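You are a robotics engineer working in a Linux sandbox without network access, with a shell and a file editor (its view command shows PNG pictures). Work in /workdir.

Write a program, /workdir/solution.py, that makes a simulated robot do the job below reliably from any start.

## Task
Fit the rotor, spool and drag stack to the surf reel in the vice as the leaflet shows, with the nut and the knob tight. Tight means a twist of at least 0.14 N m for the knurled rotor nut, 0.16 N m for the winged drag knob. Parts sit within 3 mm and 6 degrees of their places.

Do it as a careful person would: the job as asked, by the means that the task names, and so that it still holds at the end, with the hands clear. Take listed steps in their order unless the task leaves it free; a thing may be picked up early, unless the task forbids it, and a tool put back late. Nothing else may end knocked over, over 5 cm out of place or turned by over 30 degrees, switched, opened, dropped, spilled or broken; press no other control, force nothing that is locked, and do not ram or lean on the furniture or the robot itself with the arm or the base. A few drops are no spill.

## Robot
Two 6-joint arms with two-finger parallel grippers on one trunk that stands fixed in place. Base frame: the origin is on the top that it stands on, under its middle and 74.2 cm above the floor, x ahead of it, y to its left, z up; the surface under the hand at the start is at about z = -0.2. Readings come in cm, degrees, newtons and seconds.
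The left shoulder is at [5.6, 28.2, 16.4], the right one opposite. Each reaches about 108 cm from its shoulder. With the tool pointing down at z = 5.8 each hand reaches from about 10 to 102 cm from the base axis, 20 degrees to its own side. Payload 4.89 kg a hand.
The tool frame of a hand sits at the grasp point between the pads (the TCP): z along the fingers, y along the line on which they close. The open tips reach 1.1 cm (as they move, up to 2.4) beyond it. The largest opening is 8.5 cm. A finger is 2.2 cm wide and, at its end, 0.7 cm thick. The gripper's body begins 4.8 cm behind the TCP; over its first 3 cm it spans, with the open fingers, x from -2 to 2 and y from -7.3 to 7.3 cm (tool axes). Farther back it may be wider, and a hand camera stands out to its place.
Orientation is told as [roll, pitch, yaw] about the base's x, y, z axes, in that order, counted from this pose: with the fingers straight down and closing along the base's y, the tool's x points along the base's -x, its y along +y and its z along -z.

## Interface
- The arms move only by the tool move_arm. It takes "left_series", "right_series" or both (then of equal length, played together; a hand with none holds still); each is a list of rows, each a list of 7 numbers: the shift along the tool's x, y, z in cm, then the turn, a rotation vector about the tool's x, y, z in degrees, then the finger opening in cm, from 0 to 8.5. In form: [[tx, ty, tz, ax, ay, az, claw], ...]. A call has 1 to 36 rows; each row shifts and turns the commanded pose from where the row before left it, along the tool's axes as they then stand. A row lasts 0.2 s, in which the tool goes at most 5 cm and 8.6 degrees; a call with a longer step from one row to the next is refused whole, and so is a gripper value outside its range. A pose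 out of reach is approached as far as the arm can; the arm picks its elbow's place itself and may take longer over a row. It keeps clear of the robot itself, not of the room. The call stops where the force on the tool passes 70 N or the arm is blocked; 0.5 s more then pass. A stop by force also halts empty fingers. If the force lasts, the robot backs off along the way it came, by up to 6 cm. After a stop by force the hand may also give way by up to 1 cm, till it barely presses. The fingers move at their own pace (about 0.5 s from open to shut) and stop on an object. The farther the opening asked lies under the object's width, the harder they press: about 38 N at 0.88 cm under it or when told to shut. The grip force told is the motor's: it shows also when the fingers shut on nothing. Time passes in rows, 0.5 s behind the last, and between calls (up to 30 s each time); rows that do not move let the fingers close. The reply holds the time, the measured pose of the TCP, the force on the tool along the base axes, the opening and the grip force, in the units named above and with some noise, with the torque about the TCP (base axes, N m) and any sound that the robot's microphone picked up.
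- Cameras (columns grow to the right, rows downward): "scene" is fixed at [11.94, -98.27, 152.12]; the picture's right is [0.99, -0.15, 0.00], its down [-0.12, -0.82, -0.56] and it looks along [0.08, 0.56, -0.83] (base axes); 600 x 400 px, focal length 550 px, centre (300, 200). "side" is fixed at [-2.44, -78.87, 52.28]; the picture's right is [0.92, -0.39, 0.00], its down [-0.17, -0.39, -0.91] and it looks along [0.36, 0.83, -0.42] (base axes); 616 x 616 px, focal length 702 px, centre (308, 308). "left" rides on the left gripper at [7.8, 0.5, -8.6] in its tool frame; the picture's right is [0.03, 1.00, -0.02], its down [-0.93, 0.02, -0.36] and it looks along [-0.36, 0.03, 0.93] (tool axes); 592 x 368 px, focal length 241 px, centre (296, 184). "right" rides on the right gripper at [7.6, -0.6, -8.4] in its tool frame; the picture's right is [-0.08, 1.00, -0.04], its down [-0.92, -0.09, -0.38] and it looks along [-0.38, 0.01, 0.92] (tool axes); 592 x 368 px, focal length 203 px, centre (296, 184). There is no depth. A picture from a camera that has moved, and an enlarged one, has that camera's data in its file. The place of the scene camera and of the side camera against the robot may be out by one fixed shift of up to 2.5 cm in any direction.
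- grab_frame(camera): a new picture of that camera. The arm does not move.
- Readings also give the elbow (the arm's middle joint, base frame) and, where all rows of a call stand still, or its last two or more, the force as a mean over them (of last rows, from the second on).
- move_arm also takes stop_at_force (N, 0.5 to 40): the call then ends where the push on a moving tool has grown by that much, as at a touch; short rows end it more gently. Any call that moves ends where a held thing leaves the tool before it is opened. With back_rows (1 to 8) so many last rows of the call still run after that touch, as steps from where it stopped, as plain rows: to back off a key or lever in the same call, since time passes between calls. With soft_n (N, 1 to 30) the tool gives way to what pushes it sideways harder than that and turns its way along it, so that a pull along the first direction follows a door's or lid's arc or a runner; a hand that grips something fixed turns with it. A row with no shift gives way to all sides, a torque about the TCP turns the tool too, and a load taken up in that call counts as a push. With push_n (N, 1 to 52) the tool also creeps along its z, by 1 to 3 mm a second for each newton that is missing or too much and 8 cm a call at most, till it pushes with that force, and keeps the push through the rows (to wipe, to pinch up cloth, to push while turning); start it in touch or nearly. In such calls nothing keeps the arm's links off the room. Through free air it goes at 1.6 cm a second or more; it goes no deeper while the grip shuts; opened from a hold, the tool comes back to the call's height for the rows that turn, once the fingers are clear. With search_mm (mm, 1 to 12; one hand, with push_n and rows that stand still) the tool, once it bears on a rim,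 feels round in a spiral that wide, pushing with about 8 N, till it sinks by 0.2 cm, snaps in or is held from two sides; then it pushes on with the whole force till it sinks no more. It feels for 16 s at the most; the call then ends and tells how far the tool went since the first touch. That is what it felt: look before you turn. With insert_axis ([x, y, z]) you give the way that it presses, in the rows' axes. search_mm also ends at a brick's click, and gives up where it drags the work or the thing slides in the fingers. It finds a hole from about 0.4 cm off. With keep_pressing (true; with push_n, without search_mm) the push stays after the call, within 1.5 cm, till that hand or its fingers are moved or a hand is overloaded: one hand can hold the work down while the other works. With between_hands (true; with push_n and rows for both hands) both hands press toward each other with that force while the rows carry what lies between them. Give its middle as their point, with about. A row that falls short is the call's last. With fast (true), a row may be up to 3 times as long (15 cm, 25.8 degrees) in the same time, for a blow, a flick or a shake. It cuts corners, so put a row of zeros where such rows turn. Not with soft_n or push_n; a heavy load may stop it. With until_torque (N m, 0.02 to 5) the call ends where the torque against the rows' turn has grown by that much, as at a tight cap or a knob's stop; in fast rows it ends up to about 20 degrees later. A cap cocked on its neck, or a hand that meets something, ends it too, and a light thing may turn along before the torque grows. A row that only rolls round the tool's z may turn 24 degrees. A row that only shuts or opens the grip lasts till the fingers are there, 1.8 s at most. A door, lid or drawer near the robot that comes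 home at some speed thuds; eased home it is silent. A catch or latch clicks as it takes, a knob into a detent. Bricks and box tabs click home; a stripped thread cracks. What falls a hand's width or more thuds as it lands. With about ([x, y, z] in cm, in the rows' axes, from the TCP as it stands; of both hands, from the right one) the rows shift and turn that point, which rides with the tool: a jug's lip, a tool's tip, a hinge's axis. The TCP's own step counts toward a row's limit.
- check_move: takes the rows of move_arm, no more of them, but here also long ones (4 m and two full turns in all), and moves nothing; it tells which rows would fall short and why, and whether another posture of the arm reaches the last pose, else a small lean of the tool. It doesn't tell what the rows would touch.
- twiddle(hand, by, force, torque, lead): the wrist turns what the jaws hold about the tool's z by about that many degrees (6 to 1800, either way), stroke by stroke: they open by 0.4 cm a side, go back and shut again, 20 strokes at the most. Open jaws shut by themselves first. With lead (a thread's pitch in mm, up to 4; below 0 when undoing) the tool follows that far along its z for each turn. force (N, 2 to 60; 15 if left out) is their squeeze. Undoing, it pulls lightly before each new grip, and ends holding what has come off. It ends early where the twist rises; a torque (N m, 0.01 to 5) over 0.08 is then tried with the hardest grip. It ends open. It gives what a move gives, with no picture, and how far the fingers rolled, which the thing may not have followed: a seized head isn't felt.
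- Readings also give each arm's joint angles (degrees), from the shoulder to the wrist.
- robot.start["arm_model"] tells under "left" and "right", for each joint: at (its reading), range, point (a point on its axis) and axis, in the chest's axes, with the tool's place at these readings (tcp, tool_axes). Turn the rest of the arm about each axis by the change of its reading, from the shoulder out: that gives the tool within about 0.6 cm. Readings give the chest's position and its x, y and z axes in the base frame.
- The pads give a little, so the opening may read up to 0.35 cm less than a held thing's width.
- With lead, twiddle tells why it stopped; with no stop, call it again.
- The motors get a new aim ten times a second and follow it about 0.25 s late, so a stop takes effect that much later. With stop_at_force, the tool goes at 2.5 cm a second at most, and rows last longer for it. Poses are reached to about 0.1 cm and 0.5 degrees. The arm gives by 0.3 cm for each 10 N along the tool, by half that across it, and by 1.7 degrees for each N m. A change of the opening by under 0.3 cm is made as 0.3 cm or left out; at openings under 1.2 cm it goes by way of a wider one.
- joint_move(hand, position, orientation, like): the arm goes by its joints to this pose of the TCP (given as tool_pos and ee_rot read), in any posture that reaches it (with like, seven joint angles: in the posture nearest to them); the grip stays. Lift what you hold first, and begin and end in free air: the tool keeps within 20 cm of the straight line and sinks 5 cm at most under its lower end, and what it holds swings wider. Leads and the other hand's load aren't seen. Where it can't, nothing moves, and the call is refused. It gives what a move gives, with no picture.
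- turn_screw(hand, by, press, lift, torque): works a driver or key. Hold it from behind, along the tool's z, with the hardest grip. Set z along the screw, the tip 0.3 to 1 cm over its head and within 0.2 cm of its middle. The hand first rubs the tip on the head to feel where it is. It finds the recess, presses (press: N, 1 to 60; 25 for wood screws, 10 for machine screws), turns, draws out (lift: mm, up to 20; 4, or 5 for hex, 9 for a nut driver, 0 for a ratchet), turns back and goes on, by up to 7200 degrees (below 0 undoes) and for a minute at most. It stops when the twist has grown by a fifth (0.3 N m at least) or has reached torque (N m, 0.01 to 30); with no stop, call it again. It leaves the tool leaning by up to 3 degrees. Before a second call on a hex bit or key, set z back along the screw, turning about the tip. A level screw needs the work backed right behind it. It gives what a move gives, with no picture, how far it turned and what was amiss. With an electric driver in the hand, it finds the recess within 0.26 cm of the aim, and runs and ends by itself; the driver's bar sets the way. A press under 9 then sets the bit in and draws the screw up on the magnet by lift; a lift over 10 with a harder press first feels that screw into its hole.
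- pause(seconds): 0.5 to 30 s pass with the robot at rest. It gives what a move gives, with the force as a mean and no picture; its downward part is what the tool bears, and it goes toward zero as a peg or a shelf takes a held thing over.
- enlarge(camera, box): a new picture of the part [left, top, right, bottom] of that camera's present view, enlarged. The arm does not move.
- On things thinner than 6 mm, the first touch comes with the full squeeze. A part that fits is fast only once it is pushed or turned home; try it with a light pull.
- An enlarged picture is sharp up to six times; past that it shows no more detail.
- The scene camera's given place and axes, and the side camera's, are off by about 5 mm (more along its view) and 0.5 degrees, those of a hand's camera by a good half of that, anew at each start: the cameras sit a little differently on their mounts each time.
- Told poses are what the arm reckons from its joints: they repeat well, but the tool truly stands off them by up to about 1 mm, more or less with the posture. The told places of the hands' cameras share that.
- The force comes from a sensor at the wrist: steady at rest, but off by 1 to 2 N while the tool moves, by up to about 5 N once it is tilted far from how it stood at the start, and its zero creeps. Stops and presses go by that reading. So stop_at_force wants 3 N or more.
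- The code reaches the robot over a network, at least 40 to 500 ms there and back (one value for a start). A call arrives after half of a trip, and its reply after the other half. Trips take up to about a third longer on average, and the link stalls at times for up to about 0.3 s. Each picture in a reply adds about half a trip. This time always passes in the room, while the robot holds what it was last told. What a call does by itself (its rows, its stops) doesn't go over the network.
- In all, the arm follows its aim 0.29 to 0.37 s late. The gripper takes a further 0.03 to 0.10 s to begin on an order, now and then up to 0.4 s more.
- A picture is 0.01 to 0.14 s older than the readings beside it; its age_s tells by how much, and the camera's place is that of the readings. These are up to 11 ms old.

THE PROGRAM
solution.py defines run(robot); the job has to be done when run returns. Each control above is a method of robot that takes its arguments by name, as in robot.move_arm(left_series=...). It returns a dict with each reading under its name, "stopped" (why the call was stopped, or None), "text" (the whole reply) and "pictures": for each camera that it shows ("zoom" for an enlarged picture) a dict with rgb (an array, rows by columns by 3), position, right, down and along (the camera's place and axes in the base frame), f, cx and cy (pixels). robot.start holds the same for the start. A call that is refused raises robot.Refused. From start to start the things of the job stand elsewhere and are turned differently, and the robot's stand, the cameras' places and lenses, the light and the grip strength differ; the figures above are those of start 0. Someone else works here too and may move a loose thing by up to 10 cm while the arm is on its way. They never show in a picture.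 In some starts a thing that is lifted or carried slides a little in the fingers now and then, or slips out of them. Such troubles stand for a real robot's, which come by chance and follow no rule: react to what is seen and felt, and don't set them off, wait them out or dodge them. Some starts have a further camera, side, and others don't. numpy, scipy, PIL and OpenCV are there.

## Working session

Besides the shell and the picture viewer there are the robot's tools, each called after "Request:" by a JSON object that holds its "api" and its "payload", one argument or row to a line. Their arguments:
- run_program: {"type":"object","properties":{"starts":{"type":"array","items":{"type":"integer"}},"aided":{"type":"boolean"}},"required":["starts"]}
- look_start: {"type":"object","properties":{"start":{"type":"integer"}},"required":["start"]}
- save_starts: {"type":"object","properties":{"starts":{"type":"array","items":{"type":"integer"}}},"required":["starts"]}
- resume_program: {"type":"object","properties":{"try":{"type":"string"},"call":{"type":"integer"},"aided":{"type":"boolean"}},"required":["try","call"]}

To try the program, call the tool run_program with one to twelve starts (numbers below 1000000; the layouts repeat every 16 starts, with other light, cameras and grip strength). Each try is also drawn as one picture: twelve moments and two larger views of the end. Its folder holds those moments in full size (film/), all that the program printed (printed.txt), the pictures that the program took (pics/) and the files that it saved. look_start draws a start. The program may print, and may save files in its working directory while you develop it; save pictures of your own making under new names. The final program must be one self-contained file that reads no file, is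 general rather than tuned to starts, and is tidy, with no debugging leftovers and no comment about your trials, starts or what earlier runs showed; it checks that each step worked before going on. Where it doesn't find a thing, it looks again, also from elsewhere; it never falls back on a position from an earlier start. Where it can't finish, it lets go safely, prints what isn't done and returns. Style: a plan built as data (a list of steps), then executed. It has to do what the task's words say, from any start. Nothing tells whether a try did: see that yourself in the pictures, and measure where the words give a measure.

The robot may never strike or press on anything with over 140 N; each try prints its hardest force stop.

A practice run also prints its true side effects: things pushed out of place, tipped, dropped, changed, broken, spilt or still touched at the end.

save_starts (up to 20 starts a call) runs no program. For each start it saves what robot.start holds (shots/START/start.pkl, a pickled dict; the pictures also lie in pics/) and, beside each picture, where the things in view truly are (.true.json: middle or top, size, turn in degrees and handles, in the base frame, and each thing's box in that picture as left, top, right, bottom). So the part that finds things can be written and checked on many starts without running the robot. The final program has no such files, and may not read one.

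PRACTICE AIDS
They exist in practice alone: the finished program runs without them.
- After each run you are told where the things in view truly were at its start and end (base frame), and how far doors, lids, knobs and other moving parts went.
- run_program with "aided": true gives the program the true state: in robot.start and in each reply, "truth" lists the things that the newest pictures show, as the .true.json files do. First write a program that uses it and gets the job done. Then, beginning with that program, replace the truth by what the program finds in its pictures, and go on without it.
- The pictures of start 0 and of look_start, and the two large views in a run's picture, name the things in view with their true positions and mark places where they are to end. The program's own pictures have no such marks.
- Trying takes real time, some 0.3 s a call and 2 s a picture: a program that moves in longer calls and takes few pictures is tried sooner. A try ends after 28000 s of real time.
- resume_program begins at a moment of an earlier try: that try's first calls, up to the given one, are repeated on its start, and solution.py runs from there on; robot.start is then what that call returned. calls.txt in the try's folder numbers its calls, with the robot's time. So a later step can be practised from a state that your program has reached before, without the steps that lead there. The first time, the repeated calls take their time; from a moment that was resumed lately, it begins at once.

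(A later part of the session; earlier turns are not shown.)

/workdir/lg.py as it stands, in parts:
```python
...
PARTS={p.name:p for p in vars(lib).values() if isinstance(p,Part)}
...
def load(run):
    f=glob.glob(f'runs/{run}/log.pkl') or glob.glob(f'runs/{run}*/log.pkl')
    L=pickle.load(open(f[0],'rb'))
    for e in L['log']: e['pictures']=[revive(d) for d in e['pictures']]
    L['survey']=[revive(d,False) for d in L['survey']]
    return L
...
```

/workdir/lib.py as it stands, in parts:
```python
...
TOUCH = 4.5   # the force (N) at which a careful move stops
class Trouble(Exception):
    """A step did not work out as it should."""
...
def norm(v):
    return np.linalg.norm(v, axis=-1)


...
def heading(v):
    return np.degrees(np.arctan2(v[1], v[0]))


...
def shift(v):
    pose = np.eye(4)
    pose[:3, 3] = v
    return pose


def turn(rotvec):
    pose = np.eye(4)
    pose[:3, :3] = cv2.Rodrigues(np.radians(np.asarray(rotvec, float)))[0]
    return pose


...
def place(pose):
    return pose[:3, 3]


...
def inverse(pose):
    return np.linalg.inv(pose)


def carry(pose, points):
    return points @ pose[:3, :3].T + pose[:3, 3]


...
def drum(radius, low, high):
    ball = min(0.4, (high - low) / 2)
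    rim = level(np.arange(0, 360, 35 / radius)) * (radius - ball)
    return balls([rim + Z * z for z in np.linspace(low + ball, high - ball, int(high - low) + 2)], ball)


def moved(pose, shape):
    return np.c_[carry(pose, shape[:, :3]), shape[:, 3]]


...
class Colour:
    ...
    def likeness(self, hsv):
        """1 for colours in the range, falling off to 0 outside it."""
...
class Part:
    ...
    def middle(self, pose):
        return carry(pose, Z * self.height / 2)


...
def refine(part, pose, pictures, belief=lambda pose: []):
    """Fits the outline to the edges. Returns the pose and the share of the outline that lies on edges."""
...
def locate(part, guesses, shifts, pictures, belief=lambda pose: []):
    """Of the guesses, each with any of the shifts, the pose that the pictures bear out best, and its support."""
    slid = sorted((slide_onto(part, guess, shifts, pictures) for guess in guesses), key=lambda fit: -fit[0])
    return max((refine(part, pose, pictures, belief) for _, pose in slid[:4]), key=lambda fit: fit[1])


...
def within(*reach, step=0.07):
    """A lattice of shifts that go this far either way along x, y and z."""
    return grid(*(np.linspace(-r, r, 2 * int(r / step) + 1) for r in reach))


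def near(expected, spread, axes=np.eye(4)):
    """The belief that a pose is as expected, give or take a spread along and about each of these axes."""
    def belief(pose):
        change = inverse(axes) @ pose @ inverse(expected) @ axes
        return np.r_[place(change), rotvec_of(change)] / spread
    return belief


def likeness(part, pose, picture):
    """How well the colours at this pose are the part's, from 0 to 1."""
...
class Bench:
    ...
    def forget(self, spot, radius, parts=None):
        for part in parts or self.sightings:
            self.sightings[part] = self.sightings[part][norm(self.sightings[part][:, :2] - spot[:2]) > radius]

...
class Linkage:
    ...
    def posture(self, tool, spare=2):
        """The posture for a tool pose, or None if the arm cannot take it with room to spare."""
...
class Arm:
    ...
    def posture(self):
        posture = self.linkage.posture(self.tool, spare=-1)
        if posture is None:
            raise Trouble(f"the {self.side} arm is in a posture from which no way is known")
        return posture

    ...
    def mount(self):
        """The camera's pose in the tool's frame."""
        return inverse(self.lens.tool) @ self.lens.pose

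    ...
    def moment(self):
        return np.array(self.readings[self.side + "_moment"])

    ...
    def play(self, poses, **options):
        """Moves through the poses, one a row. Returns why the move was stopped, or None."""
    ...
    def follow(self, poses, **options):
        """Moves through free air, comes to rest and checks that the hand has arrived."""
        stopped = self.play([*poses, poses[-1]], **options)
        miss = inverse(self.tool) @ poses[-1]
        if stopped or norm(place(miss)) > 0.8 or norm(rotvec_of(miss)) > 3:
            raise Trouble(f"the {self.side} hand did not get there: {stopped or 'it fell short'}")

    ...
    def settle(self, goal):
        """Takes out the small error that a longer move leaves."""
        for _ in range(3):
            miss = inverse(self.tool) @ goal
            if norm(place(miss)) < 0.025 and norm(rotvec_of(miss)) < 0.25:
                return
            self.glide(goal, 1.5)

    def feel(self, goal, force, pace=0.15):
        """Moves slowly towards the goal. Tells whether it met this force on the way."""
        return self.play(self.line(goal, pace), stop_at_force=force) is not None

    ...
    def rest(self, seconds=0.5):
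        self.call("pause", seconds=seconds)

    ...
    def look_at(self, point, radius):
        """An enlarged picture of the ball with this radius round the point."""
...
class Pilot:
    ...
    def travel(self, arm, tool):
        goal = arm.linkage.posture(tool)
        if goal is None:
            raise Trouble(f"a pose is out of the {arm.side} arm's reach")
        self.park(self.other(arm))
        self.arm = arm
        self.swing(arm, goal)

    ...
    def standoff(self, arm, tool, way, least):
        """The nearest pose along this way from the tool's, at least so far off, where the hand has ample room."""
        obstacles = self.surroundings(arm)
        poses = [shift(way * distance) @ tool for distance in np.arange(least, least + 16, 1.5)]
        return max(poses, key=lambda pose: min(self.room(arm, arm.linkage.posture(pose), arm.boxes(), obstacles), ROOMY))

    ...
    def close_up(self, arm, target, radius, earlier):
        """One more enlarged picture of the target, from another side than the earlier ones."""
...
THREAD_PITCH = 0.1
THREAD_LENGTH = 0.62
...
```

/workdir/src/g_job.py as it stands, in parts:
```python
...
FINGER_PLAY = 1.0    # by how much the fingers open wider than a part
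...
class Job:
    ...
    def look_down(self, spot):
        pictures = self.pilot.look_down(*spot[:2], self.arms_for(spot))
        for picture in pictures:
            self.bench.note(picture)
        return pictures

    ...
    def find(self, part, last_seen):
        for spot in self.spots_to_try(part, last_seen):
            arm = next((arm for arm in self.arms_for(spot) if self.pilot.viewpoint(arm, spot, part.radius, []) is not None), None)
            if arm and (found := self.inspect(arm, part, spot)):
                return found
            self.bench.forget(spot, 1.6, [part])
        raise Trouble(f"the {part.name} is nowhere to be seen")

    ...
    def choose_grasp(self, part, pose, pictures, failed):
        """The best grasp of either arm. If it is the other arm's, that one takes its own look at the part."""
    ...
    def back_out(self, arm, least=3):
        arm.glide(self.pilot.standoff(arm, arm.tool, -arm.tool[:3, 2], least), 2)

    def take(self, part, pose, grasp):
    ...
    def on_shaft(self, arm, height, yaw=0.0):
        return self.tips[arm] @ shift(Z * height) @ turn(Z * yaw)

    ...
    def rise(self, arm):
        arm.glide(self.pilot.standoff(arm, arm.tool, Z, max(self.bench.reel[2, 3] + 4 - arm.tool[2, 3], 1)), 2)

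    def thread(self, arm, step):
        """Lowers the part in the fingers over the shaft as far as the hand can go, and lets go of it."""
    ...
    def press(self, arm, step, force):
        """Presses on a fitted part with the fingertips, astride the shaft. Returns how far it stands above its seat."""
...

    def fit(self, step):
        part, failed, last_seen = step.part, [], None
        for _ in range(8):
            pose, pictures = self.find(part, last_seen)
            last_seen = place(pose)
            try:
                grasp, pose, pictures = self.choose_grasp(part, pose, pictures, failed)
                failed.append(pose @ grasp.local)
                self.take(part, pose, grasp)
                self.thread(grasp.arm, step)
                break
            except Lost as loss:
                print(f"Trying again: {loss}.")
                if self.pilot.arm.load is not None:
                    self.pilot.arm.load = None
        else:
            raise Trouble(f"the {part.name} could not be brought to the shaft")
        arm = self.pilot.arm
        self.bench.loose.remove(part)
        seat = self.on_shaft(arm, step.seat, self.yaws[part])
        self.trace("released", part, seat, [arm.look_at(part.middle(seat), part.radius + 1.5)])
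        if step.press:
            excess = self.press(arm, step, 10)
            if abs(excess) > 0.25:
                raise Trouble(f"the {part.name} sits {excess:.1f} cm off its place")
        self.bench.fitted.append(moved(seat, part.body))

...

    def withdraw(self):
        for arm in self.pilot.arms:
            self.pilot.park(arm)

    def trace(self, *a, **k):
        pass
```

```bash
cd /workdir && cat src/e_arm.py src/f_pilot.py; cat pr.py lg.py off.py
```

```text
# ---------------------------------------------------------------- the arms

class Linkage:
    """An arm's kinematics in its elbow-up posture.

    A posture is (swing, shoulder, elbow, pitch of the wrist, side lean of the tool, roll of the tool).
    """

    def __init__(self, start, side):
        model = start["arm_model"][side]
        points = np.array(model["point"])
        self.shoulder = start["chest position"] + points[0] @ np.array(start["chest axes"])
        self.inward = -np.sign(self.shoulder[1])
        self.offset = abs((points[5] - points[0]) @ model["axis"][1])
        self.upper = norm(np.cross(points[3] - points[1], model["axis"][1]))
        self.fore = norm(points[4] - points[3])
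        self.wrist = abs((points[6] - points[5]) @ model["axis"][5])
        self.hand = abs((model["tcp"] - points[5]) @ model["axis"][6])
        self.elbow_limit, self.roll_limit = model["range"][3][1], model["range"][6][1]

    def _axes(self, swing):
        return level(swing), level(swing + 90)

    def posture(self, tool, spare=2):
        """The posture for a tool pose, or None if the arm cannot take it with room to spare."""
        centre = place(tool) - self.hand * tool[:3, 2] - self.shoulder
        if norm(centre[:2]) < self.offset + 1 + spare / 2:
            return None
        swing = heading(centre) - self.inward * np.degrees(np.arcsin(self.offset / norm(centre[:2])))
        ahead, left = self._axes(swing)
        link = unit(np.cross(tool[:3, 2], left))
        out, up = (centre - self.wrist * link) @ np.c_[ahead, Z]
        cosine = (out ** 2 + up ** 2 - self.upper ** 2 - self.fore ** 2) / (2 * self.upper * self.fore)
        elbow = np.arccos(np.clip(cosine, -1, 1))
        if not 5 * spare < np.degrees(elbow) < self.elbow_limit - spare:
            return None
        shoulder = np.arctan2(out, up) - np.arctan2(self.fore * np.sin(elbow), self.upper + self.fore * np.cos(elbow))
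        pitch = np.arctan2(-link[2], link @ ahead)
        roll = np.arctan2(tool[:3, 1] @ link, -tool[:3, 0] @ link)
        if abs(np.degrees(roll)) > self.roll_limit - 2 * spare:
            return None
        return np.r_[swing, np.degrees([shoulder, elbow, pitch, np.arcsin(tool[:3, 2] @ left), roll])]

    def joints(self, posture):
        """The places of elbow and wrist in the arm's plane, the step to the upper arm's plane, and the tool."""
        ahead, left = self._axes(posture[0])
        shoulder, fore = np.radians([posture[1], posture[1] + posture[2]])
        elbow = self.shoulder + self.upper * (np.sin(shoulder) * ahead + np.cos(shoulder) * Z)
        wrist = elbow + self.fore * (np.sin(fore) * ahead + np.cos(fore) * Z)
        step = self.inward * self.offset * left
        tool = (shift(wrist + step) @ turn(Z * posture[0]) @ turn(Y * posture[3]) @ shift(X * self.wrist)
                @ turn(X * posture[4]) @ hand_down(-Z * self.hand, -posture[5]))
        return elbow, wrist, step, tool

    def tool(self, posture):
        return self.joints(posture)[3]

    def shape(self, posture):
        """The arm as balls: shoulder and upper arm, forearm, wrist."""
        elbow, wrist, step, tool = self.joints(posture)
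        centre, along = carry(tool, -Z * self.hand), tool[:3, 2]
        upper = [rod(self.shoulder, self.shoulder + 1.1 * step, 6.6), rod(self.shoulder + step, elbow + step, 5.8)]
        fore = [rod(elbow + 1.1 * step, elbow, 6.4), rod(elbow, wrist, 4.8)]
        end = [rod(wrist - 0.1 * step, wrist + step, 4.6), rod(wrist + step, centre, 4.6),
               rod(centre - 2 * along, centre + 8 * along, 4.3)]
        return [np.concatenate(group) for group in (upper, fore, end)]

    @cached_property
    def foot(self):
        ground = self.shoulder * [1, 1, 0]
        return np.concatenate([rod(ground + Z * 3, self.shoulder + Z, 7),
                               moved(shift(ground), block((-9.5, 9.5), (-9.5, 9.5), (-0.6, 0.6), ball=0.6))])


class Arm:
    """One arm with its gripper and camera. All moves are reckoned from the measured pose."""

    def __init__(self, robot, readings, side):
        self.robot, self.readings, self.side = robot, readings, side
        self.linkage = Linkage(robot.start, side)
        self.camera = Camera()
        self.claw = WIDE_OPEN
        self.load = None   # the part in the fingers and its pose in the tool's frame
        self.lens = Picture(robot.start["pictures"][side], self.camera, self.tool, self.opening)

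    @property
    def tool(self):
        pose = shift(self.readings[self.side + "_tool_pos"])
        pose[:3, :3] = Rotation.from_euler("xyz", self.readings[self.side + "_ee_rot"], degrees=True).as_matrix()
        return pose @ hand_down([0, 0, 0])

    @property
    def posture(self):
        posture = self.linkage.posture(self.tool, spare=-1)
        if posture is None:
            raise Trouble(f"the {self.side} arm is in a posture from which no way is known")
        return posture

    @property
    def mount(self):
        """The camera's pose in the tool's frame."""
        return inverse(self.lens.tool) @ self.lens.pose

    @property
    def opening(self):
        return self.readings[self.side + "_grip_width"]

    @property
    def force(self):
        return np.array(self.readings[self.side + "_force"])

    @property
    def moment(self):
        return np.array(self.readings[self.side + "_moment"])

    def boxes(self):
        """Boxes round the hand and what it holds."""
        if self.load is None:
            return hand_boxes(max(self.opening, self.claw))
        part, held = self.load
        return np.concatenate([hand_boxes(self.opening), [bounds_of(moved(held, part.body))]])

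    def call(self, control, **arguments):
        try:
            reply = getattr(self.robot, control)(**arguments)
        except self.robot.Refused as refusal:
            raise Trouble(f"{control} was refused: {refusal}") from refusal
        self.readings.update(reply)
        return reply

    def rows(self, poses):
        steps = [inverse(a) @ b for a, b in itertools.pairwise([self.tool, *poses])]
        return [[*map(float, place(step)), *map(float, rotvec_of(step)), float(self.claw)] for step in steps]

    def play(self, poses, **options):
        """Moves through the poses, one a row. Returns why the move was stopped, or None."""
        rows = self.rows(poses)
        for first in range(0, len(rows), 36):
            stopped = self.call("move_arm", **{self.side + "_series": rows[first:first + 36]}, **options)["stopped"]
            if stopped and "left the tool" in stopped:
                self.load = None
                raise Lost("a part slipped out of the fingers")
            if stopped:
                return stopped
        return None

    def line(self, goal, pace, spin=7.0):
        """Poses on the straight way to the goal, at most a pace apart."""
        start = self.tool
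        way, twist = place(goal) - place(start), rotvec_of(inverse(start) @ goal)
        count = int(max(1, np.ceil(norm(way) / pace), np.ceil(norm(twist) / spin)))
        return [shift(way * t) @ start @ turn(twist * t) for t in np.arange(1, count + 1) / count]

    def follow(self, poses, **options):
        """Moves through free air, comes to rest and checks that the hand has arrived."""
        stopped = self.play([*poses, poses[-1]], **options)
        miss = inverse(self.tool) @ poses[-1]
        if stopped or norm(place(miss)) > 0.8 or norm(rotvec_of(miss)) > 3:
            raise Trouble(f"the {self.side} hand did not get there: {stopped or 'it fell short'}")

    def glide(self, goal, pace=3.0):
        self.follow(self.line(goal, pace))

    def settle(self, goal):
        """Takes out the small error that a longer move leaves."""
        for _ in range(3):
            miss = inverse(self.tool) @ goal
            if norm(place(miss)) < 0.025 and norm(rotvec_of(miss)) < 0.25:
                return
            self.glide(goal, 1.5)

    def feel(self, goal, force, pace=0.15):
        """Moves slowly towards the goal. Tells whether it met this force on the way."""
        return self.play(self.line(goal, pace), stop_at_force=force) is not None

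    def grip(self, opening):
        self.claw = float(np.clip(opening, 0, WIDE_OPEN))
        self.play([self.tool] * 2)

    def rest(self, seconds=0.5):
        self.call("pause", seconds=seconds)

    def look(self, box=None):
        if box is None:
            raw = self.call("grab_frame", camera=self.side)["pictures"][self.side]
        else:
            raw = self.call("enlarge", camera=self.side, box=[int(round(v)) for v in box])["pictures"]["zoom"]
        return Picture(raw, self.camera, self.tool, self.opening)

    def look_at(self, point, radius):
        """An enlarged picture of the ball with this radius round the point."""
        as_at_start = carry(self.lens.tool @ inverse(self.tool), point)
        distance = norm(as_at_start - place(self.lens.pose))
        size = self.lens.size
        half = size * np.clip(radius * self.lens.f / distance / size[1], 1 / 12, 1 / 2)
        middle = np.clip(self.lens.project(as_at_start), half, size - half)
        return self.look([*(middle - half), *(middle + half)])


# ---------------------------------------------------------------- finding ways

PARKED = np.array([0.0, -10, 40, -80, 0, 0])
CAMERA_POLE = np.concatenate([drum(5.8, 0, 8), block((-5, 7), (-2.6, 2.6), (8, 10.6), ball=0.6), balls((-8, 0, 12), 4.5),
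                              rod((0, 0, 12), (-14.5, 0, 78), 2.5), rod((-14.5, 0, 78), (-14.5, 0, 110), 2.5)])


def crowding(gap):
    """How much a narrow gap counts against a pose."""
    return 3 * max(1.2 - gap, 0) ** 2 + 0.1 * max(2.5 - gap, 0)


class Pilot:
    """Moves the arms clear of the workplace. One arm works at a time; the other stands upright."""

    def __init__(self, robot, bench):
        readings = dict(robot.start)
        self.bench = bench
        self.arms = [Arm(robot, readings, side) for side in ("left", "right")]

    def other(self, arm):
        return self.arms[arm is self.arms[0]]

    def surroundings(self, arm, without=None):
        other = self.other(arm).linkage
        return np.concatenate([self.bench.obstacles(without), CAMERA_POLE, other.foot, *other.shape(PARKED)])

    def room(self, arm, posture, boxes, obstacles):
        """The least gap round the arm in this posture; the links have to keep a centimetre more than the hand."""
        if posture is None:
            return -np.inf
        tool = arm.linkage.tool(posture)
        upper, fore, wrist = arm.linkage.shape(posture)
        own, links = np.concatenate([upper, arm.linkage.foot]), np.concatenate([upper, fore, wrist])
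        outermost = np.concatenate([links, balls(carry(tool, np.array([grid(*box) for box in boxes])), 0)])
        to_walls = self.bench.walls[:, 2] - outermost[:, :2] @ self.bench.walls[:, :2].T - outermost[:, 3:]
        return min(gaps_to_boxes(boxes, tool, np.concatenate([obstacles, own])).min(initial=AMPLE),
                   to_walls.min(initial=AMPLE) - 1, gap_between(links, obstacles) - 1, gap_between(wrist, own))

    def way(self, arm, goal):
        """Postures that lead to the goal, as directly as the room allows."""
        obstacles, boxes, start = self.surroundings(arm), arm.boxes(), arm.posture
        needed = min(ROOMY, *(self.room(arm, end, boxes, obstacles) - 0.2 for end in (start, goal)))

        def detours(posture):
            tool = arm.linkage.tool(posture)
            outward = unit((place(tool) - arm.linkage.shoulder) * [1, 1, 0])
            steps = [Z * 0, Z * 7, -7 * tool[:3, 2], Z * 15, -15 * tool[:3, 2], Z * 26, Z * 18 + 12 * outward]
            return [p for step in steps if (p := arm.linkage.posture(shift(step) @ tool, spare=0)) is not None]

        def length(stops):
            return norm(np.diff([place(arm.linkage.tool(stop)) for stop in stops], axis=0)).sum()

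        def clear(a, b):
            count = int(max(length([a, b]) / 2.5, np.abs(a - b).max() / 10)) + 2
            return all(self.room(arm, p, boxes, obstacles) >= needed for p in np.linspace(a, b, count)[1:])

        for stops in sorted(([start, a, b, goal] for a in detours(start) for b in detours(goal)), key=length):
            if all(clear(a, b) for a, b in itertools.pairwise(stops)):
                return stops
        raise Trouble(f"the {arm.side} arm has no clear way")

    def swing(self, arm, goal):
        poses = []
        for a, b in itertools.pairwise(self.way(arm, goal)):
            if np.abs(a - b).max() > 0.05:
                steps = [inverse(p) @ q for p, q in itertools.pairwise(map(arm.linkage.tool, np.linspace(a, b, 21)))]
                count = int(20 * max(max(norm(place(step)) / 4.3, norm(rotvec_of(step)) / 7.6) for step in steps)) + 1
                poses += [arm.linkage.tool(p) for p in [*np.linspace(a, b, count + 1)[1:], b]]
        if poses:
            arm.follow(poses[:-1])

    def park(self, arm):
        if np.abs(arm.posture - PARKED).max() > 3:
            self.swing(arm, PARKED)

    def travel(self, arm, tool):
        goal = arm.linkage.posture(tool)
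        if goal is None:
            raise Trouble(f"a pose is out of the {arm.side} arm's reach")
        self.park(self.other(arm))
        self.arm = arm
        self.swing(arm, goal)

    def can_stand(self, arm, tool, boxes=hand_boxes(WIDE_OPEN)):
        return self.room(arm, arm.linkage.posture(tool), boxes, self.surroundings(arm)) >= ROOMY

    def standoff(self, arm, tool, way, least):
        """The nearest pose along this way from the tool's, at least so far off, where the hand has ample room."""
        obstacles = self.surroundings(arm)
        poses = [shift(way * distance) @ tool for distance in np.arange(least, least + 16, 1.5)]
        return max(poses, key=lambda pose: min(self.room(arm, arm.linkage.posture(pose), arm.boxes(), obstacles), ROOMY))

    def look_down(self, x, y, arms):
        """A wide and a closer picture from straight above this spot, by the first of the arms that gets there."""
        for arm in arms:
            tool = frame(Y, X, -Z, np.array([x, y, 48.0])) @ inverse(arm.mount)
            if self.can_stand(arm, tool):
                arm.claw = WIDE_OPEN
                self.travel(arm, tool)
                return [arm.look(), arm.look(np.r_[arm.lens.size / 4, arm.lens.size * 3 / 4])]
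        return []

    def viewpoint(self, arm, target, radius, sights):
        """A handy pose from which the camera has a free view of the target, well aside from the given sights."""
        obstacles = np.concatenate([self.surroundings(arm, target), arm.linkage.foot])
        offsets = obstacles[:, :3] - target
        yaw = heading(target - arm.linkage.shoulder) - np.clip(arm.posture[5], -90, 90)
        choices = []
        for slant, azimuth in itertools.product((17, 30, 45), range(0, 360, 30)):
            sight = carry(turn(Z * azimuth) @ turn(Y * slant), -Z)
            if any(angle_between(sight, other) < 28 for other in sights):
                continue
            beside = (norm(np.cross(offsets, sight)) - obstacles[:, 3])[offsets @ sight < -1]
            hidden = np.clip(1 - np.min(beside, initial=99) / (radius + 0.4), 0, 2)
            for distance, spin in itertools.product((19, 27), (0, 70, -70)):
                upright = hand_down([0, 0, 0], yaw + spin)
                aim = carry(upright, Z * distance - place(arm.mount))
                tool = shift(target) @ swivel(aim, sight) @ upright @ shift(-Z * distance)
                effort = angle_between(aim, sight) + 0.1 * abs(spin) + 0.5 * norm(place(tool) - place(arm.tool))
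                choices.append((effort + slant + 2 * distance + 150 * hidden, tool))
        return next((tool for _, tool in sorted(choices, key=lambda c: c[0]) if self.can_stand(arm, tool)), None)

    def close_up(self, arm, target, radius, earlier):
        """One more enlarged picture of the target, from another side than the earlier ones."""
        tool = self.viewpoint(arm, target, radius, [target - place(picture.pose) for picture in earlier])
        if tool is None:
            raise Trouble(f"the {arm.side} hand has no view of a spot")
        arm.claw = WIDE_OPEN
        self.travel(arm, tool)
        picture = arm.look_at(target, 1.15 * radius + 1.3)
        picture.mask(self.surroundings(arm, target), target)
        return picture


import sys,re,glob
# compact view of printed.txt: python pr.py RUN [from-word [to-word]]
f=(glob.glob(f'runs/{sys.argv[1]}/printed.txt')+glob.glob(f'runs/{sys.argv[1]}*/printed.txt'))[0]
T=open(f).read()
if len(sys.argv)>2: T=T[T.index(sys.argv[2]):]
if len(sys.argv)>3: T=T[:T.index(sys.argv[3])]
last=None
for l in T.split('\n'):
    l=re.sub(' +',' ',l).strip()
    if not l: continue
    m=re.match(r'\[(\d+) c(\d+) t\d+\] (\w+) ?(.*)',l)
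    if not m: print('\n'+l[:170],end='');last=None;continue
    i,c,tag,r=m.groups()
    if tag in('twist','stroke'):
        print((f' |{tag}@{c}' if last!=tag else '')+' '+re.search(r'M=(\S+)',r)[1]+'!'*('True' in r),end='')
    else:
        if tag!='released': r=r.split(' at [')[0]
        print(f' |{i}:{tag}@{c}',r.replace('support=','s').replace('colour=','c'),end='')
    last=tag
print()
from lib import *
import lib,pickle,glob,sys
from mont import mont
PARTS={p.name:p for p in vars(lib).values() if isinstance(p,Part)}
def revive(d,mask=True):
    p=Picture.__new__(Picture);p.__dict__.update({k:v for k,v in d.items() if k not in('mask','corr')});p.camera=Camera(d['corr'])
    if mask: p.unhidden=np.unpackbits(d['mask'])[:p.size.prod()].reshape(p.rgb.shape[:2]).copy()
    return p
def load(run):
    f=glob.glob(f'runs/{run}/log.pkl') or glob.glob(f'runs/{run}*/log.pkl')
    L=pickle.load(open(f[0],'rb'))
    for e in L['log']: e['pictures']=[revive(d) for d in e['pictures']]
    L['survey']=[revive(d,False) for d in L['survey']]
    return L
def draw(part,pose,p,col=(255,0,255),im=None,text=None):
    if im is None:
        im=p.rgb.copy()
        c,_=cv2.findContours(1-p.unhidden,cv2.RETR_LIST,cv2.CHAIN_APPROX_NONE);cv2.drawContours(im,c,-1,(0,255,255),1)
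    if pose is not None:
      for u in p.project(carry(pose,outline(part,pose,p)[0])):
        if np.abs(u).max()<5000: cv2.circle(im,tuple(np.round((u-.5)*8).astype(int)),7,col,-1,cv2.LINE_AA,3)
    if text: cv2.putText(im,text,(4,16),0,.5,(255,255,0),1,cv2.LINE_AA)
    return im
def show(L,idx,cols=3,w=592):
    ims=[]
    for i in idx:
        e=L['log'][i]
        for p in e['pictures']: ims.append(draw(PARTS[e['part']],e['pose'],p,text=f"{i} {e['tag']}"))
    mont(ims,cols,w=w)
if __name__=='__main__':
    show(load(sys.argv[1]),[int(a) for a in sys.argv[4:]],int(sys.argv[2]),int(sys.argv[3]))
from lg import *
np.set_printoptions(suppress=True,linewidth=170,precision=2)
class Fake:
    class Refused(Exception): pass
    def __init__(s,start): s.start=start
def job_of(L,note=True):
    j=Job(Fake(L['start']),[s.part for s in PLAN if isinstance(s,Fit)]);b=j.bench
    b.pictures=L['survey'];b.reel=L['reel'];b.height=L['height'];b.map_surroundings()
    j.tips={a:L['tips'].get(a.side,L['reel']) for a in j.pilot.arms}
    if note:
        for p in b.pictures:b.note(p)
    return j
def put(arm,tool):
    arm.readings[arm.side+'_tool_pos']=place(tool);arm.readings[arm.side+'_ee_rot']=Rotation.from_matrix((tool@hand_down([0,0,0]))[:3,:3]).as_euler('xyz',degrees=True)
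def silhouette(im,p,shape,col=(255,0,0)):
    m=np.zeros(im.shape[:2],np.uint8);d=carry(inverse(p.pose),shape[:,:3])[:,2];ok=d>shape[:,3]+2
    for u,r in zip(p.project(shape[ok,:3]),p.f*shape[ok,3]/d[ok]):
        if np.abs(u).max()<1e4: cv2.circle(m,u.astype(int).tolist(),int(r),1,-1)
    cv2.drawContours(im,cv2.findContours(m,cv2.RETR_EXTERNAL,cv2.CHAIN_APPROX_NONE)[0],-1,col,1);return im
def wire(im,p,boxes,pose,col=(0,255,0)):
    for b in boxes:
        c=p.project(carry(pose,grid(*b)))
        for ax in range(3):
            for u,v in np.moveaxis(c,ax,2).reshape(-1,2,2):
                if max(np.abs(u).max(),np.abs(v).max())<1e4: cv2.line(im,u.astype(int).tolist(),v.astype(int).tolist(),col,1,cv2.LINE_AA)
    return im
def bright(p): return np.ascontiguousarray((255*np.clip(p.colours/230,0,1)**.7).astype(np.uint8))
```

```bash
cd /workdir && python pr.py 021_start4 "Done: fit the surf" "Done: fit the click" | cut -c1-2500; python pr.py 021_start4 "Done: fit the pressure" | cut -c1-2500; python pr.py 021_start3 "Done: fit the knurled" | cut -c1-1500; ls runs/021_start4; nproc; free -g
```

```text
Done: fit the surf reel rotor. |40:inspect@172 s0.97 c0.99 foot=0.15 |41:grasp@172 cost=0.06 side=right tilt=0.0 |42:hover@179 s1.0 c0.99 d=[-0.03 -0.01 0.05] |43:gripped@181 w=2.21 F=[ 0.1 -0.2 0.3] |44:held@187 s0.96 c0.99 d=[-0.05 -0.03 -0.03] r=[0.84 0.96 0.76] |45:down@191 hit=False foot=-0.86 F=[ 0.3 -0.2 -0.1] |46:down@192 foot=-4.19 F=[ 0. -0.2 0.5] |47:released@195 at [29.71 -5.22 11.85] tilt 0.0 yaw -91.8 TRUE [29.7, -5.2] 11.7 tilt 0 yaw 122.0 |48:pressed@198 excess=-0.12 F=[ 0.5 -0.4 1.5]
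Done: fit the knurled rotor nut. |stroke@207 0.0 -0.01 -0.02 -0.02 -0.02 0.0 0.0 -0.03 -0.01 -0.02 -0.02 -0.02 -0.25! |twist@291 0.08 0.15 0.18 0.21 0.21 0.16 0.13 0.06 0.11 0.17 0.14 0.13 0.08 0.1 0.19 0.18 0.18 0.11 0.07 0.08 0.15 0.16 0.16 0.03 0.12 0.17 0.19 0.18 0.12 0.09 0.07 0.11 0.11 0.15 0.04 0.04 0.15 0.17 0.18 0.16 0.1 0.03 0.1 0.16 0.07 0.08 0.12 0.12 0.2 0.21 0.16 |stroke@398 -0.25! |twist@400 0.15 0.14 0.16 0.17 0.1 0.14 0.14 0.13 0.2 0.22 0.16 0.12 0.06 0.09 0.12 0.13 0.16 0.1 0.14 0.21 0.18 0.19 0.13 0.07 0.08 0.12 0.19 0.16 0.02 0.06 0.18 0.26
Done: tighten the knurled rotor nut. |146:inspect@468 s1.0 c0.99 foot=0.13 |147:grasp@468 cost=0.13 side=right tilt=0.0 |148:hover@474 s0.97 c0.99 d=[-0. -0.01 0.01] |149:gripped@476 w=2.15 F=[ 1.1 -0.9 0.8] |150:held@481 s0.94 c0.99 d=[-0.04 0.02 -0.02] r=[-0.33 1.22 -0.03] |151:down@485 hit=True foot=-0.36 F=[ 0.3 -0.3 0. ] |152:released@488 at [29.71 -5.22 12.63] tilt 0.0 yaw 43.2 TRUE [29.7, -5.2] 12.5 tilt 0 yaw -155.0 |153:pressed@491 excess=-0.12 F=[ 0.4 -1.1 1.6]

Done: fit the pressure plate. |211:inspect@694 s0.89 c0.83 foot=0.06 |212:grasp@694 cost=0.48 side=left tilt=10.0 |213:hover@700 s0.88 c0.87 d=[ 0.02 0.04 -0.05] |214:gripped@702 w=0.99 F=[ 0.4 -0.2 5. ] |215:held@707 s0.9 c0.79 d=[ 0.03 -0.03 0.01] r=[ 0.25 -0.63 -0.56] |216:down@711 hit=True foot=-0.54 F=[ 0.8 -0.5 0.3] |217:released@714 at [29.72 -5.21 15.69] tilt 0.0 yaw 28.2 TRUE [29.7, -5.2] 15.7 tilt 0 yaw 27.0
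Done: fit the winged drag knob. |stroke@722 0.02 0.03 0.02 0.02 0.02 0.02 0.03 0.02 0.02 0.02 0.01 -0.19! |twist@797 0.16 0.21 0.25 0.28 0.67
Done: tighten the winged drag knob.
Done: take the hands away.
real 1272 s, cpu 40 s

Done: fit the knurled rotor nut. |stroke@219 0.02 0.01 0.01 0.0 -0.04 0.01 0.01 0.02 0.01 0.01 0.01 0.0 -0.07! |twist@305 0.09 0.1 0.13 0.13 0.17 0.18 0.21 0.04 0.1 0.16 0.19 0.24 0.19 0.13 0.06 0.09 0.13 0.16 0.16 0.05 0.12 0.19 0.2 0.13 0.13 0.04 0.07 0.08 0.15 0.16 0.1 0.06 0.17 0.22 0.21 0.14 0.04 0.07 0.09 0.16 0.11 0.08 0.09 0.14 0.17 0.2 0.17 0.1 0.03 0.1 0.11 0.2 0.15 |stroke@416 -0.22! |twist@418 0.12 0.18 0.22 0.21 0.14 0.1 0.04 0.1 0.14 0.14 0.13 0.11 0.13 0.21 0.22 0.17 0.1 0.03 0.09 0.2 0.11 0.13 0.1 0.15 0.25 0.22 0.16 0.13 0.07 0.07 0.13 0.14 0.17 0.02 0.06 0.2 0.15 0.21 0.14 0.08 0.07 0.11 0.14 0.11 0.1 |stroke@513 -0.27! |twist@515 0.14 0.2 0.21 0.19 0.14 0.09 0.07 0.1 0.12 0.16 0.0 0.1 0.19 0.24 0.18 0.13 0.09 0.06 0.11 0.18 0.19 0.13 0.13 0.17 0.2 0.2 0.16 0.1 0.05 0.1 0.13 0.12 0.14 0.12 0.14 0.18 0.24 0.18 0.1 0.05 0.06 0.12 0.15 0.07 |stroke@608 -0.22! |twist@610 0.13 0.19 0.21 0.19 0.18 0.13 0.07 0.07 0.12 0.15 0.12 0.07 0.09 0.19 0.1 0.21 0.15 0.09 0.07 0.1 0.17 0.11 0.07 0.06 0.15 0.22 0.2 0.16 0.09 0.07 0.11 0.17 0.05 0.13 0.12 0.13 0.24 0.2 0.17 0.1 0.01 0.07 0.17 0.13 0.13 |stroke@705 -0.24! |twist@707 0.13 0.19 0.24 0.18 0.13 0.11 0.07 0.11 0.16 0.11 0.13 0.11 0.13 0.16 0.22 0.17 0.13 0.05 0.08 0.12 0.16 0.15 0.13 0.12 0.18 0.24 0.16 0.1 0.06 0.05 0.1 0.13 0.14 0.06 0.06 0.18 0.19 0.16 0.15 0.1 0.06 0.11 0.14 0.12 0.11 |stroke@802 -0.26! |twist@804 0.14 0.2 0.2 0.2 0.13 -0.02 0.09 0.11 0.13 0.16 0.02 0.06 0.18 0.21 0.17 0.15 0.08 0.05 0.1 0.17 0.1
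Could not tighten the knurled rotor nut: the knurled rotor nut does not get tight.
Not done: tighten the knurled rotor nut; fit the click wheel; fit the surf reel spool; fit the carbon drag disc; fit the steel drag disc; fit the carbon drag disc; fit th
real 2631 s, cpu 30 s
calls.txt
film
film.png
log.pkl
pics
printed.txt
solution.py
2
               total        used        free      shared  buff/cache   available
Mem:               3           0           3           0           0           3
Swap:              0           0           0
```

```bash
cd /workdir && cat t22.py; cat > t23.py <<'EOF'
from off import *
L=load('021_start4')
R=[e for e in L['log'] if e['tag']=='released']
for a,e in zip([None]+R,R):
    part=PARTS[e['part']];out=[]
    for p in (e['pictures'][0],)+((a['pictures'][0],) if a else ()):
        now,s=refine(part,e['pose'],[p],near(e['pose'],[.02]*3+[.5]*3,e['pose']))
        out+=[round(s,2),round(likeness(part,now,p),2)]
    print(part.name,out)
for m in L['moves']:
    if 288<=m[0]<=292: print(m[0],m[2],m[3],m[5][:700].replace('\n',' | '),'\n')
EOF
python t23.py
```

```text
from off import *
import re
L=load('021_start4');ims=[]
for e in L['log']:
    if e['tag']=='released':
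        part=PARTS[e['part']];p=e['pictures'][0];pose,s=refine(part,e['pose'],[p],near(e['pose'],[.02]*3+[.5]*3,e['pose']))
        ims.append(draw(part,pose,p,text=f"{s:.2f} {likeness(part,pose,p):.2f} {place(pose)-place(e['pose'])}"))
mont(ims,5,w=360)
for r in ('021_start3','021_start4'):
    M=load(r)['moves'];print([max(float(re.search(s+r'_grasp_force: (\S+)',m[5])[1]) for m in M if 'grasp_force' in m[5]) for s in('left','right')])
print([m[5][-420:] for m in L['moves'] if 'search_mm' in m[3]])
pinion bearing [np.float64(0.86), np.float64(0.56)]
roller clutch [np.float64(0.91), np.float64(0.85), np.float64(0.64), np.float64(0.38)]
clutch hood [np.float64(0.82), np.float64(0.91), np.float64(0.43), np.float64(0.0)]
surf reel rotor [np.float64(0.7), np.float64(0.94), np.float64(0.43), np.float64(0.03)]
knurled rotor nut [np.float64(0.94), np.float64(0.93), np.float64(0.51), np.float64(0.2)]
click wheel [np.float64(0.9), np.float64(0.93), np.float64(0.76), np.float64(0.0)]
surf reel spool [np.float64(0.8), np.float64(0.99), np.float64(0.41), np.float64(0.68)]
carbon drag disc [np.float64(0.69), np.float64(0.82), np.float64(0.5), np.float64(0.03)]
steel drag disc [np.float64(0.74), np.float64(0.78), np.float64(0.62), np.float64(0.19)]
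carbon drag disc [np.float64(0.66), np.float64(0.82), np.float64(0.66), np.float64(0.19)]
bronze drag disc [np.float64(0.7), np.float64(0.81), np.float64(0.71), np.float64(0.0)]
carbon drag disc [np.float64(0.9), np.float64(0.94), np.float64(0.71), np.float64(0.06)]
pressure plate [np.float64(0.86), np.float64(0.9), np.float64(0.67), np.float64(0.0)]
winged drag knob [np.float64(0.9), np.float64(0.86), np.float64(0.42), np.float64(0.06)]
288 move_arm {} clock: 507.6 | left_tool_pos: [43.63, 28.95, 97.74] | left_ee_rot: [0.4, -80.1, -0.3] | left_force: [0.7, 0.4, 0.3] | left_mean force: [0.6, 0.38, 0.51] | left_moment: [-0.1, -0.01, -0.24] | left_grip_width: 1.75 | left_grasp_force: 0.1 | left_joint angles: [-1.3, -10.7, 0.0, 40.8, 110.2, 88.8, -0.3] | left_elbow: [-1.9, 41.1, 58.22] | right_tool_pos: [29.66, -5.2, 14.23] | right_ee_rot: [0.1, 0.0, 129.1] | right_force: [-1.5, -1.8, 0.2] | right_mean force: [-0.69, -1.19, 0.23] | right_moment: [-0.03, 0.14, 0.03] | right_grip_width: 2.15 | right_grasp_force: 30.8 | right_joint angles: [39.4, -2.4, 0.0, 123.8, 121.2, 90.0, -89.7] | right_elbow: [4.21, -42.6, 58.91] | right joints allow a turn about the tool's z of: [260.0, -80.0] 

289 move_arm {'until_torque': 0.12, 'push_n': 3} clock: 509.0 | left_tool_pos: [43.63, 28.95, 97.74] | left_ee_rot: [0.4, -80.1, -0.3] | left_force: [0.7, 0.3, 0.4] | left_moment: [-0.1, 0.0, -0.23] | left_grip_width: 1.75 | left_grasp_force: 0.1 | left_joint angles: [-1.3, -10.7, 0.0, 40.8, 110.2, 88.8, -0.3] | left_elbow: [-1.9, 41.1, 58.22] | right_tool_pos: [29.69, -5.19, 14.19] | right_ee_rot: [0.1, -0.1, 86.5] | right_force: [0.3, -0.4, 0.7] | right_moment: [0.05, 0.06, -0.21] | right_grip_width: 2.21 | right_grasp_force: 30.5 | right_joint angles: [39.3, -2.4, 0.0, 123.8, 121.4, 89.8, -47.2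] | right_elbow: [4.21, -42.6, 58.91] | right joints allow a turn about the tool's z of: [220.0, -120.0] | chest position: [0.02, 0.02, 16.4] | chest axes: [[1.0, 0.0, 0.0], [0.0, 1.0 

290 move_arm {} clock: 509.9 | left_tool_pos: [43.63, 28.95, 97.74] | left_ee_rot: [0.4, -80.1, -0.3] | left_force: [0.5, 0.2, 0.8] | left_moment: [-0.1, 0.05, -0.21] | left_grip_width: 1.75 | left_grasp_force: 0.0 | left_joint angles: [-1.3, -10.7, 0.0, 40.8, 110.2, 88.8, -0.3] | left_elbow: [-1.9, 41.1, 58.22] | right_tool_pos: [29.69, -5.18, 14.19] | right_ee_rot: [0.2, -0.1, 85.7] | right_force: [1.3, -0.5, 0.0] | right_moment: [0.08, 0.18, 0.17] | right_grip_width: 2.15 | right_grasp_force: 30.6 | right_joint angles: [39.3, -2.4, 0.0, 123.8, 121.4, 89.8, -46.4] | right_elbow: [4.21, -42.6, 58.91] | right joints allow a turn about the tool's z of: [220.0, -120.0] | chest position: [0.02, 0.02, 16.4] | chest axes: [[1.0, 0.0, 0.0], [0.0, 1.0 

291 pause {'seconds': 0.5} clock: 511.0 | left_tool_pos: [43.63, 28.95, 97.74] | left_ee_rot: [0.4, -80.1, -0.3] | left_force: [0.8, 0.3, 0.4] | left_mean force: [0.67, 0.4, 0.56] | left_moment: [-0.1, 0.0, -0.23] | left_grip_width: 1.75 | left_grasp_force: 0.0 | left_joint angles: [-1.3, -10.7, 0.0, 40.8, 110.2, 88.8, -0.3] | left_elbow: [-1.9, 41.1, 58.22] | right_tool_pos: [29.69, -5.18, 14.19] | right_ee_rot: [0.2, -0.1, 85.6] | right_force: [1.0, -0.5, 0.4] | right_mean force: [0.91, -0.5, 0.2] | right_moment: [0.06, 0.14, 0.12] | right_grip_width: 2.15 | right_grasp_force: 30.9 | right_joint angles: [39.3, -2.4, 0.0, 123.8, 121.4, 89.8, -46.3] | right_elbow: [4.21, -42.6, 58.91] | chest position: [0.02, 0.02, 16.4] | chest axes: [[1.0, 0.0, 0.0], [0.0 

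292 move_arm {} clock: 512.0 | left_tool_pos: [43.64, 28.95, 97.74] | left_ee_rot: [0.4, -80.1, -0.3] | left_force: [0.7, 0.4, 0.6] | left_moment: [-0.11, 0.02, -0.24] | left_grip_width: 1.75 | left_grasp_force: 0.0 | left_joint angles: [-1.3, -10.7, 0.0, 40.8, 110.2, 88.8, -0.3] | left_elbow: [-1.9, 41.1, 58.22] | right_tool_pos: [29.69, -5.18, 14.19] | right_ee_rot: [0.2, -0.1, 81.9] | right_force: [1.0, -0.3, -0.1] | right_moment: [0.03, 0.1, 0.24] | right_grip_width: 2.15 | right_grasp_force: 30.6 | right_joint angles: [39.3, -2.4, 0.0, 123.9, 121.5, 89.8, -42.6] | right_elbow: [4.21, -42.6, 58.91] | right joints allow a turn about the tool's z of: [210.0, -130.0] | chest position: [0.02, 0.02, 16.4] | chest axes: [[1.0, 0.0, 0.0], [0.0, 1. 
```

```bash
cd /workdir && cp -r src old/src_021 && python - <<'EOF'
import re
s=open('src/g_job.py').read()
a=s.index("    def fit(self, step):"); b=s.index("    def withdraw(self):")
new='''    def put_back(self, arm, pose, grasp):
        """Sets the part in the fingers down where it was taken from."""
        tool = pose @ grasp.local
        tool = shift(place(pose) - place(tool @ arm.load[1])) @ tool
        self.pilot.travel(arm, self.pilot.standoff(arm, shift(Z) @ tool, -tool[:3, 2], 5))
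        if not arm.feel(shift(Z) @ tool, TOUCH, 0.45):
            arm.feel(tool, TOUCH)
        arm.release(grasp.opening)
        self.back_out(arm)

    def sees_seated(self, arm, step):
        """Whether the camera shows the part on its seat, from where the hand is or else from two more sides."""
        part, pictures = step.part, []
        seat = self.on_shaft(arm, step.seat, self.yaws[part])
        while len(pictures) < 3:
            pictures.append(self.pilot.close_up(arm, part.middle(seat), part.radius, pictures) if pictures
                            else arm.look_at(part.middle(seat), part.radius + 1.5))
            pose, support = refine(part, seat, pictures[-1:], near(seat, [0.02] * 3 + [0.5] * 3, seat))
            self.trace("seated", part, pose, pictures[-1:], support=support, colour=likeness(part, pose, pictures[-1]))
            if support > 0.5 and likeness(part, pose, pictures[-1]) > 0.42:
                return True
        return False

    def is_home(self, arm, step):
        """Whether the part is on its seat. Where the fingertips reach it, they press it home and feel its height."""
        if step.press is None:
            return self.sees_seated(arm, step)
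        for force in (10, 20, 35):
            excess = self.press(arm, step, force)
            if excess < 0.22:
                return excess > -0.4
        raise Trouble(f"the {step.part.name} sticks {excess:.1f} cm above its seat")

    def fit(self, step):
        part, failed, last_seen = step.part, [], place(self.bench.reel)
        for _ in range(ATTEMPTS):
            pose, pictures = self.find(part, last_seen)
            self.yaws.pop(part, None)
            grasp = None
            try:
                grasp, pose = self.choose_grasp(part, pose, pictures, failed)
                self.take(part, pose, grasp)
                self.thread(grasp.arm, step)
            except Trouble as trouble:
                print(f"Trying again: {trouble}.")
                if grasp and not isinstance(trouble, Lost):
                    failed.append(pose @ grasp.local)
                if grasp and grasp.arm.load:
                    self.put_back(grasp.arm, pose, grasp)
            arm = self.pilot.arm
            last_seen = carry(arm.tool, Z * 2)
            over_shaft = part in self.yaws and norm((last_seen - place(self.bench.reel))[:2]) < 6
            if over_shaft and self.is_home(arm, step):
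                self.bench.mount(part, self.on_shaft(arm, step.seat, self.yaws[part]))
                return
            self.bench.forget(place(pose), 1.6, [part])
            self.look_down(last_seen)
        raise Trouble(f"the {part.name} could not be brought to the shaft")

    def align(self, step):
        """Turns a fitted part about the shaft until it points towards the vice."""
        arm, part = self.pilot.arm, step.part
        self.bench.fitted.pop()
        for _ in range(4):
            pose = self.on_shaft(arm, step.seat)
            self.bench.fitted.append(moved(pose, drum(part.radius, 0, part.height)))
            pictures = self.pilot.close_ups(arm, part.middle(pose), part.radius)
            self.bench.fitted.pop()
            for picture in pictures:
                del picture.unhidden
            pose, support = locate(part, [pose @ turn(Z * yaw) for yaw in range(0, 360, 4)], within(0.1, 0.1, 0.1), pictures)
            yaw = heading((inverse(self.tips[arm]) @ pose)[:3, 0])
            self.trace("aligned", part, pose, pictures, support=support, yaw=yaw)
            pose = self.on_shaft(arm, step.seat, yaw)
            if abs(yaw) < 2.5:
                self.bench.fitted.append(moved(pose, part.body))
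                return
        raise Trouble(f"the {part.name} stays turned by {yaw:.0f} degrees")

    # -------- screwing it down

    def wring(self, arm, enough):
        """Grips the part and turns it on in small steps. Returns the greatest twist that it has withstood."""
        arm.rest()
        idle, greatest = arm.moment[2], 0.0
        arm.grip(0)
        for _ in range(12):
            arm.play([arm.tool @ turn(Z * 3.5)])
            at_once = arm.moment[2]
            arm.rest()
            greatest = max(greatest, (at_once + arm.moment[2]) / 2 - idle)
            self.trace("twist", None, None, [], M=(at_once + arm.moment[2]) / 2 - idle, w=arm.opening)
            if greatest >= enough:
                break
        return greatest

    def tighten(self, step):
        """Screws a part down in half turns, then wrings it until it withstands well over the twist asked for."""
        arm, part, grip = self.pilot.arm, step.part, step.part.grips[0]
        height, apart, twists = step.seat + THREAD_LENGTH, 2 * part.radius + FINGER_PLAY, []
        tools = [self.on_shaft(arm, height, self.yaws[part]) @ grip.tool(yaw, 0, 0) for yaw in grip.yaws]
        tool = min((tool for tool in tools if arm.linkage.posture(tool) is not None),
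                   key=lambda tool: abs(arm.linkage.posture(tool)[5] + 50))
        arm.claw = apart
        self.pilot.travel(arm, self.pilot.standoff(arm, tool, Z, 3))
        if arm.feel(tool, TOUCH, 0.5):
            raise Trouble(f"the fingers do not get round the {part.name}")
        for _ in range(30):
            arm.settle(tool)
            if not twists:
                arm.grip(0)
                stroke = 90 - arm.posture[5]
                resisted = arm.play(arm.roll(stroke), until_torque=0.12, push_n=3)
                self.trace("stroke", part, None, [], stopped=bool(resisted), M=arm.moment[2], F=arm.force, w=arm.opening)
                arm.grip(apart)
                height = max(height - THREAD_PITCH * stroke / 360, step.seat)
            if twists or resisted:
                twist = self.wring(arm, 1.6 * step.twist)
                arm.grip(apart)
                twists += [twist] * (twist > step.twist)
                if twist >= 1.6 * step.twist or sum(twist > 1.15 * step.twist for twist in twists) == 3:
                    break
            arm.follow(arm.roll(-180 if arm.posture[5] > 30 else 0))
            tool = self.on_shaft(arm, height) @ grip.tool(heading(-(inverse(self.tips[arm]) @ arm.tool)[:3, 0]), 0, 0)
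        else:
            raise Trouble(f"the {part.name} does not get tight")
        self.yaws[part] = heading(-(inverse(self.tips[arm]) @ arm.tool)[:3, 0])
        self.rise(arm)
        excess = self.press(arm, step, TOUCH)
        if excess > 0.25:
            raise Trouble(f"the {part.name} is fast {excess:.1f} cm above its seat")

'''
s=s[:a]+new+s[b:]
open('src/g_job.py','w').write(s)
EOF
```

```text
(no output)
```

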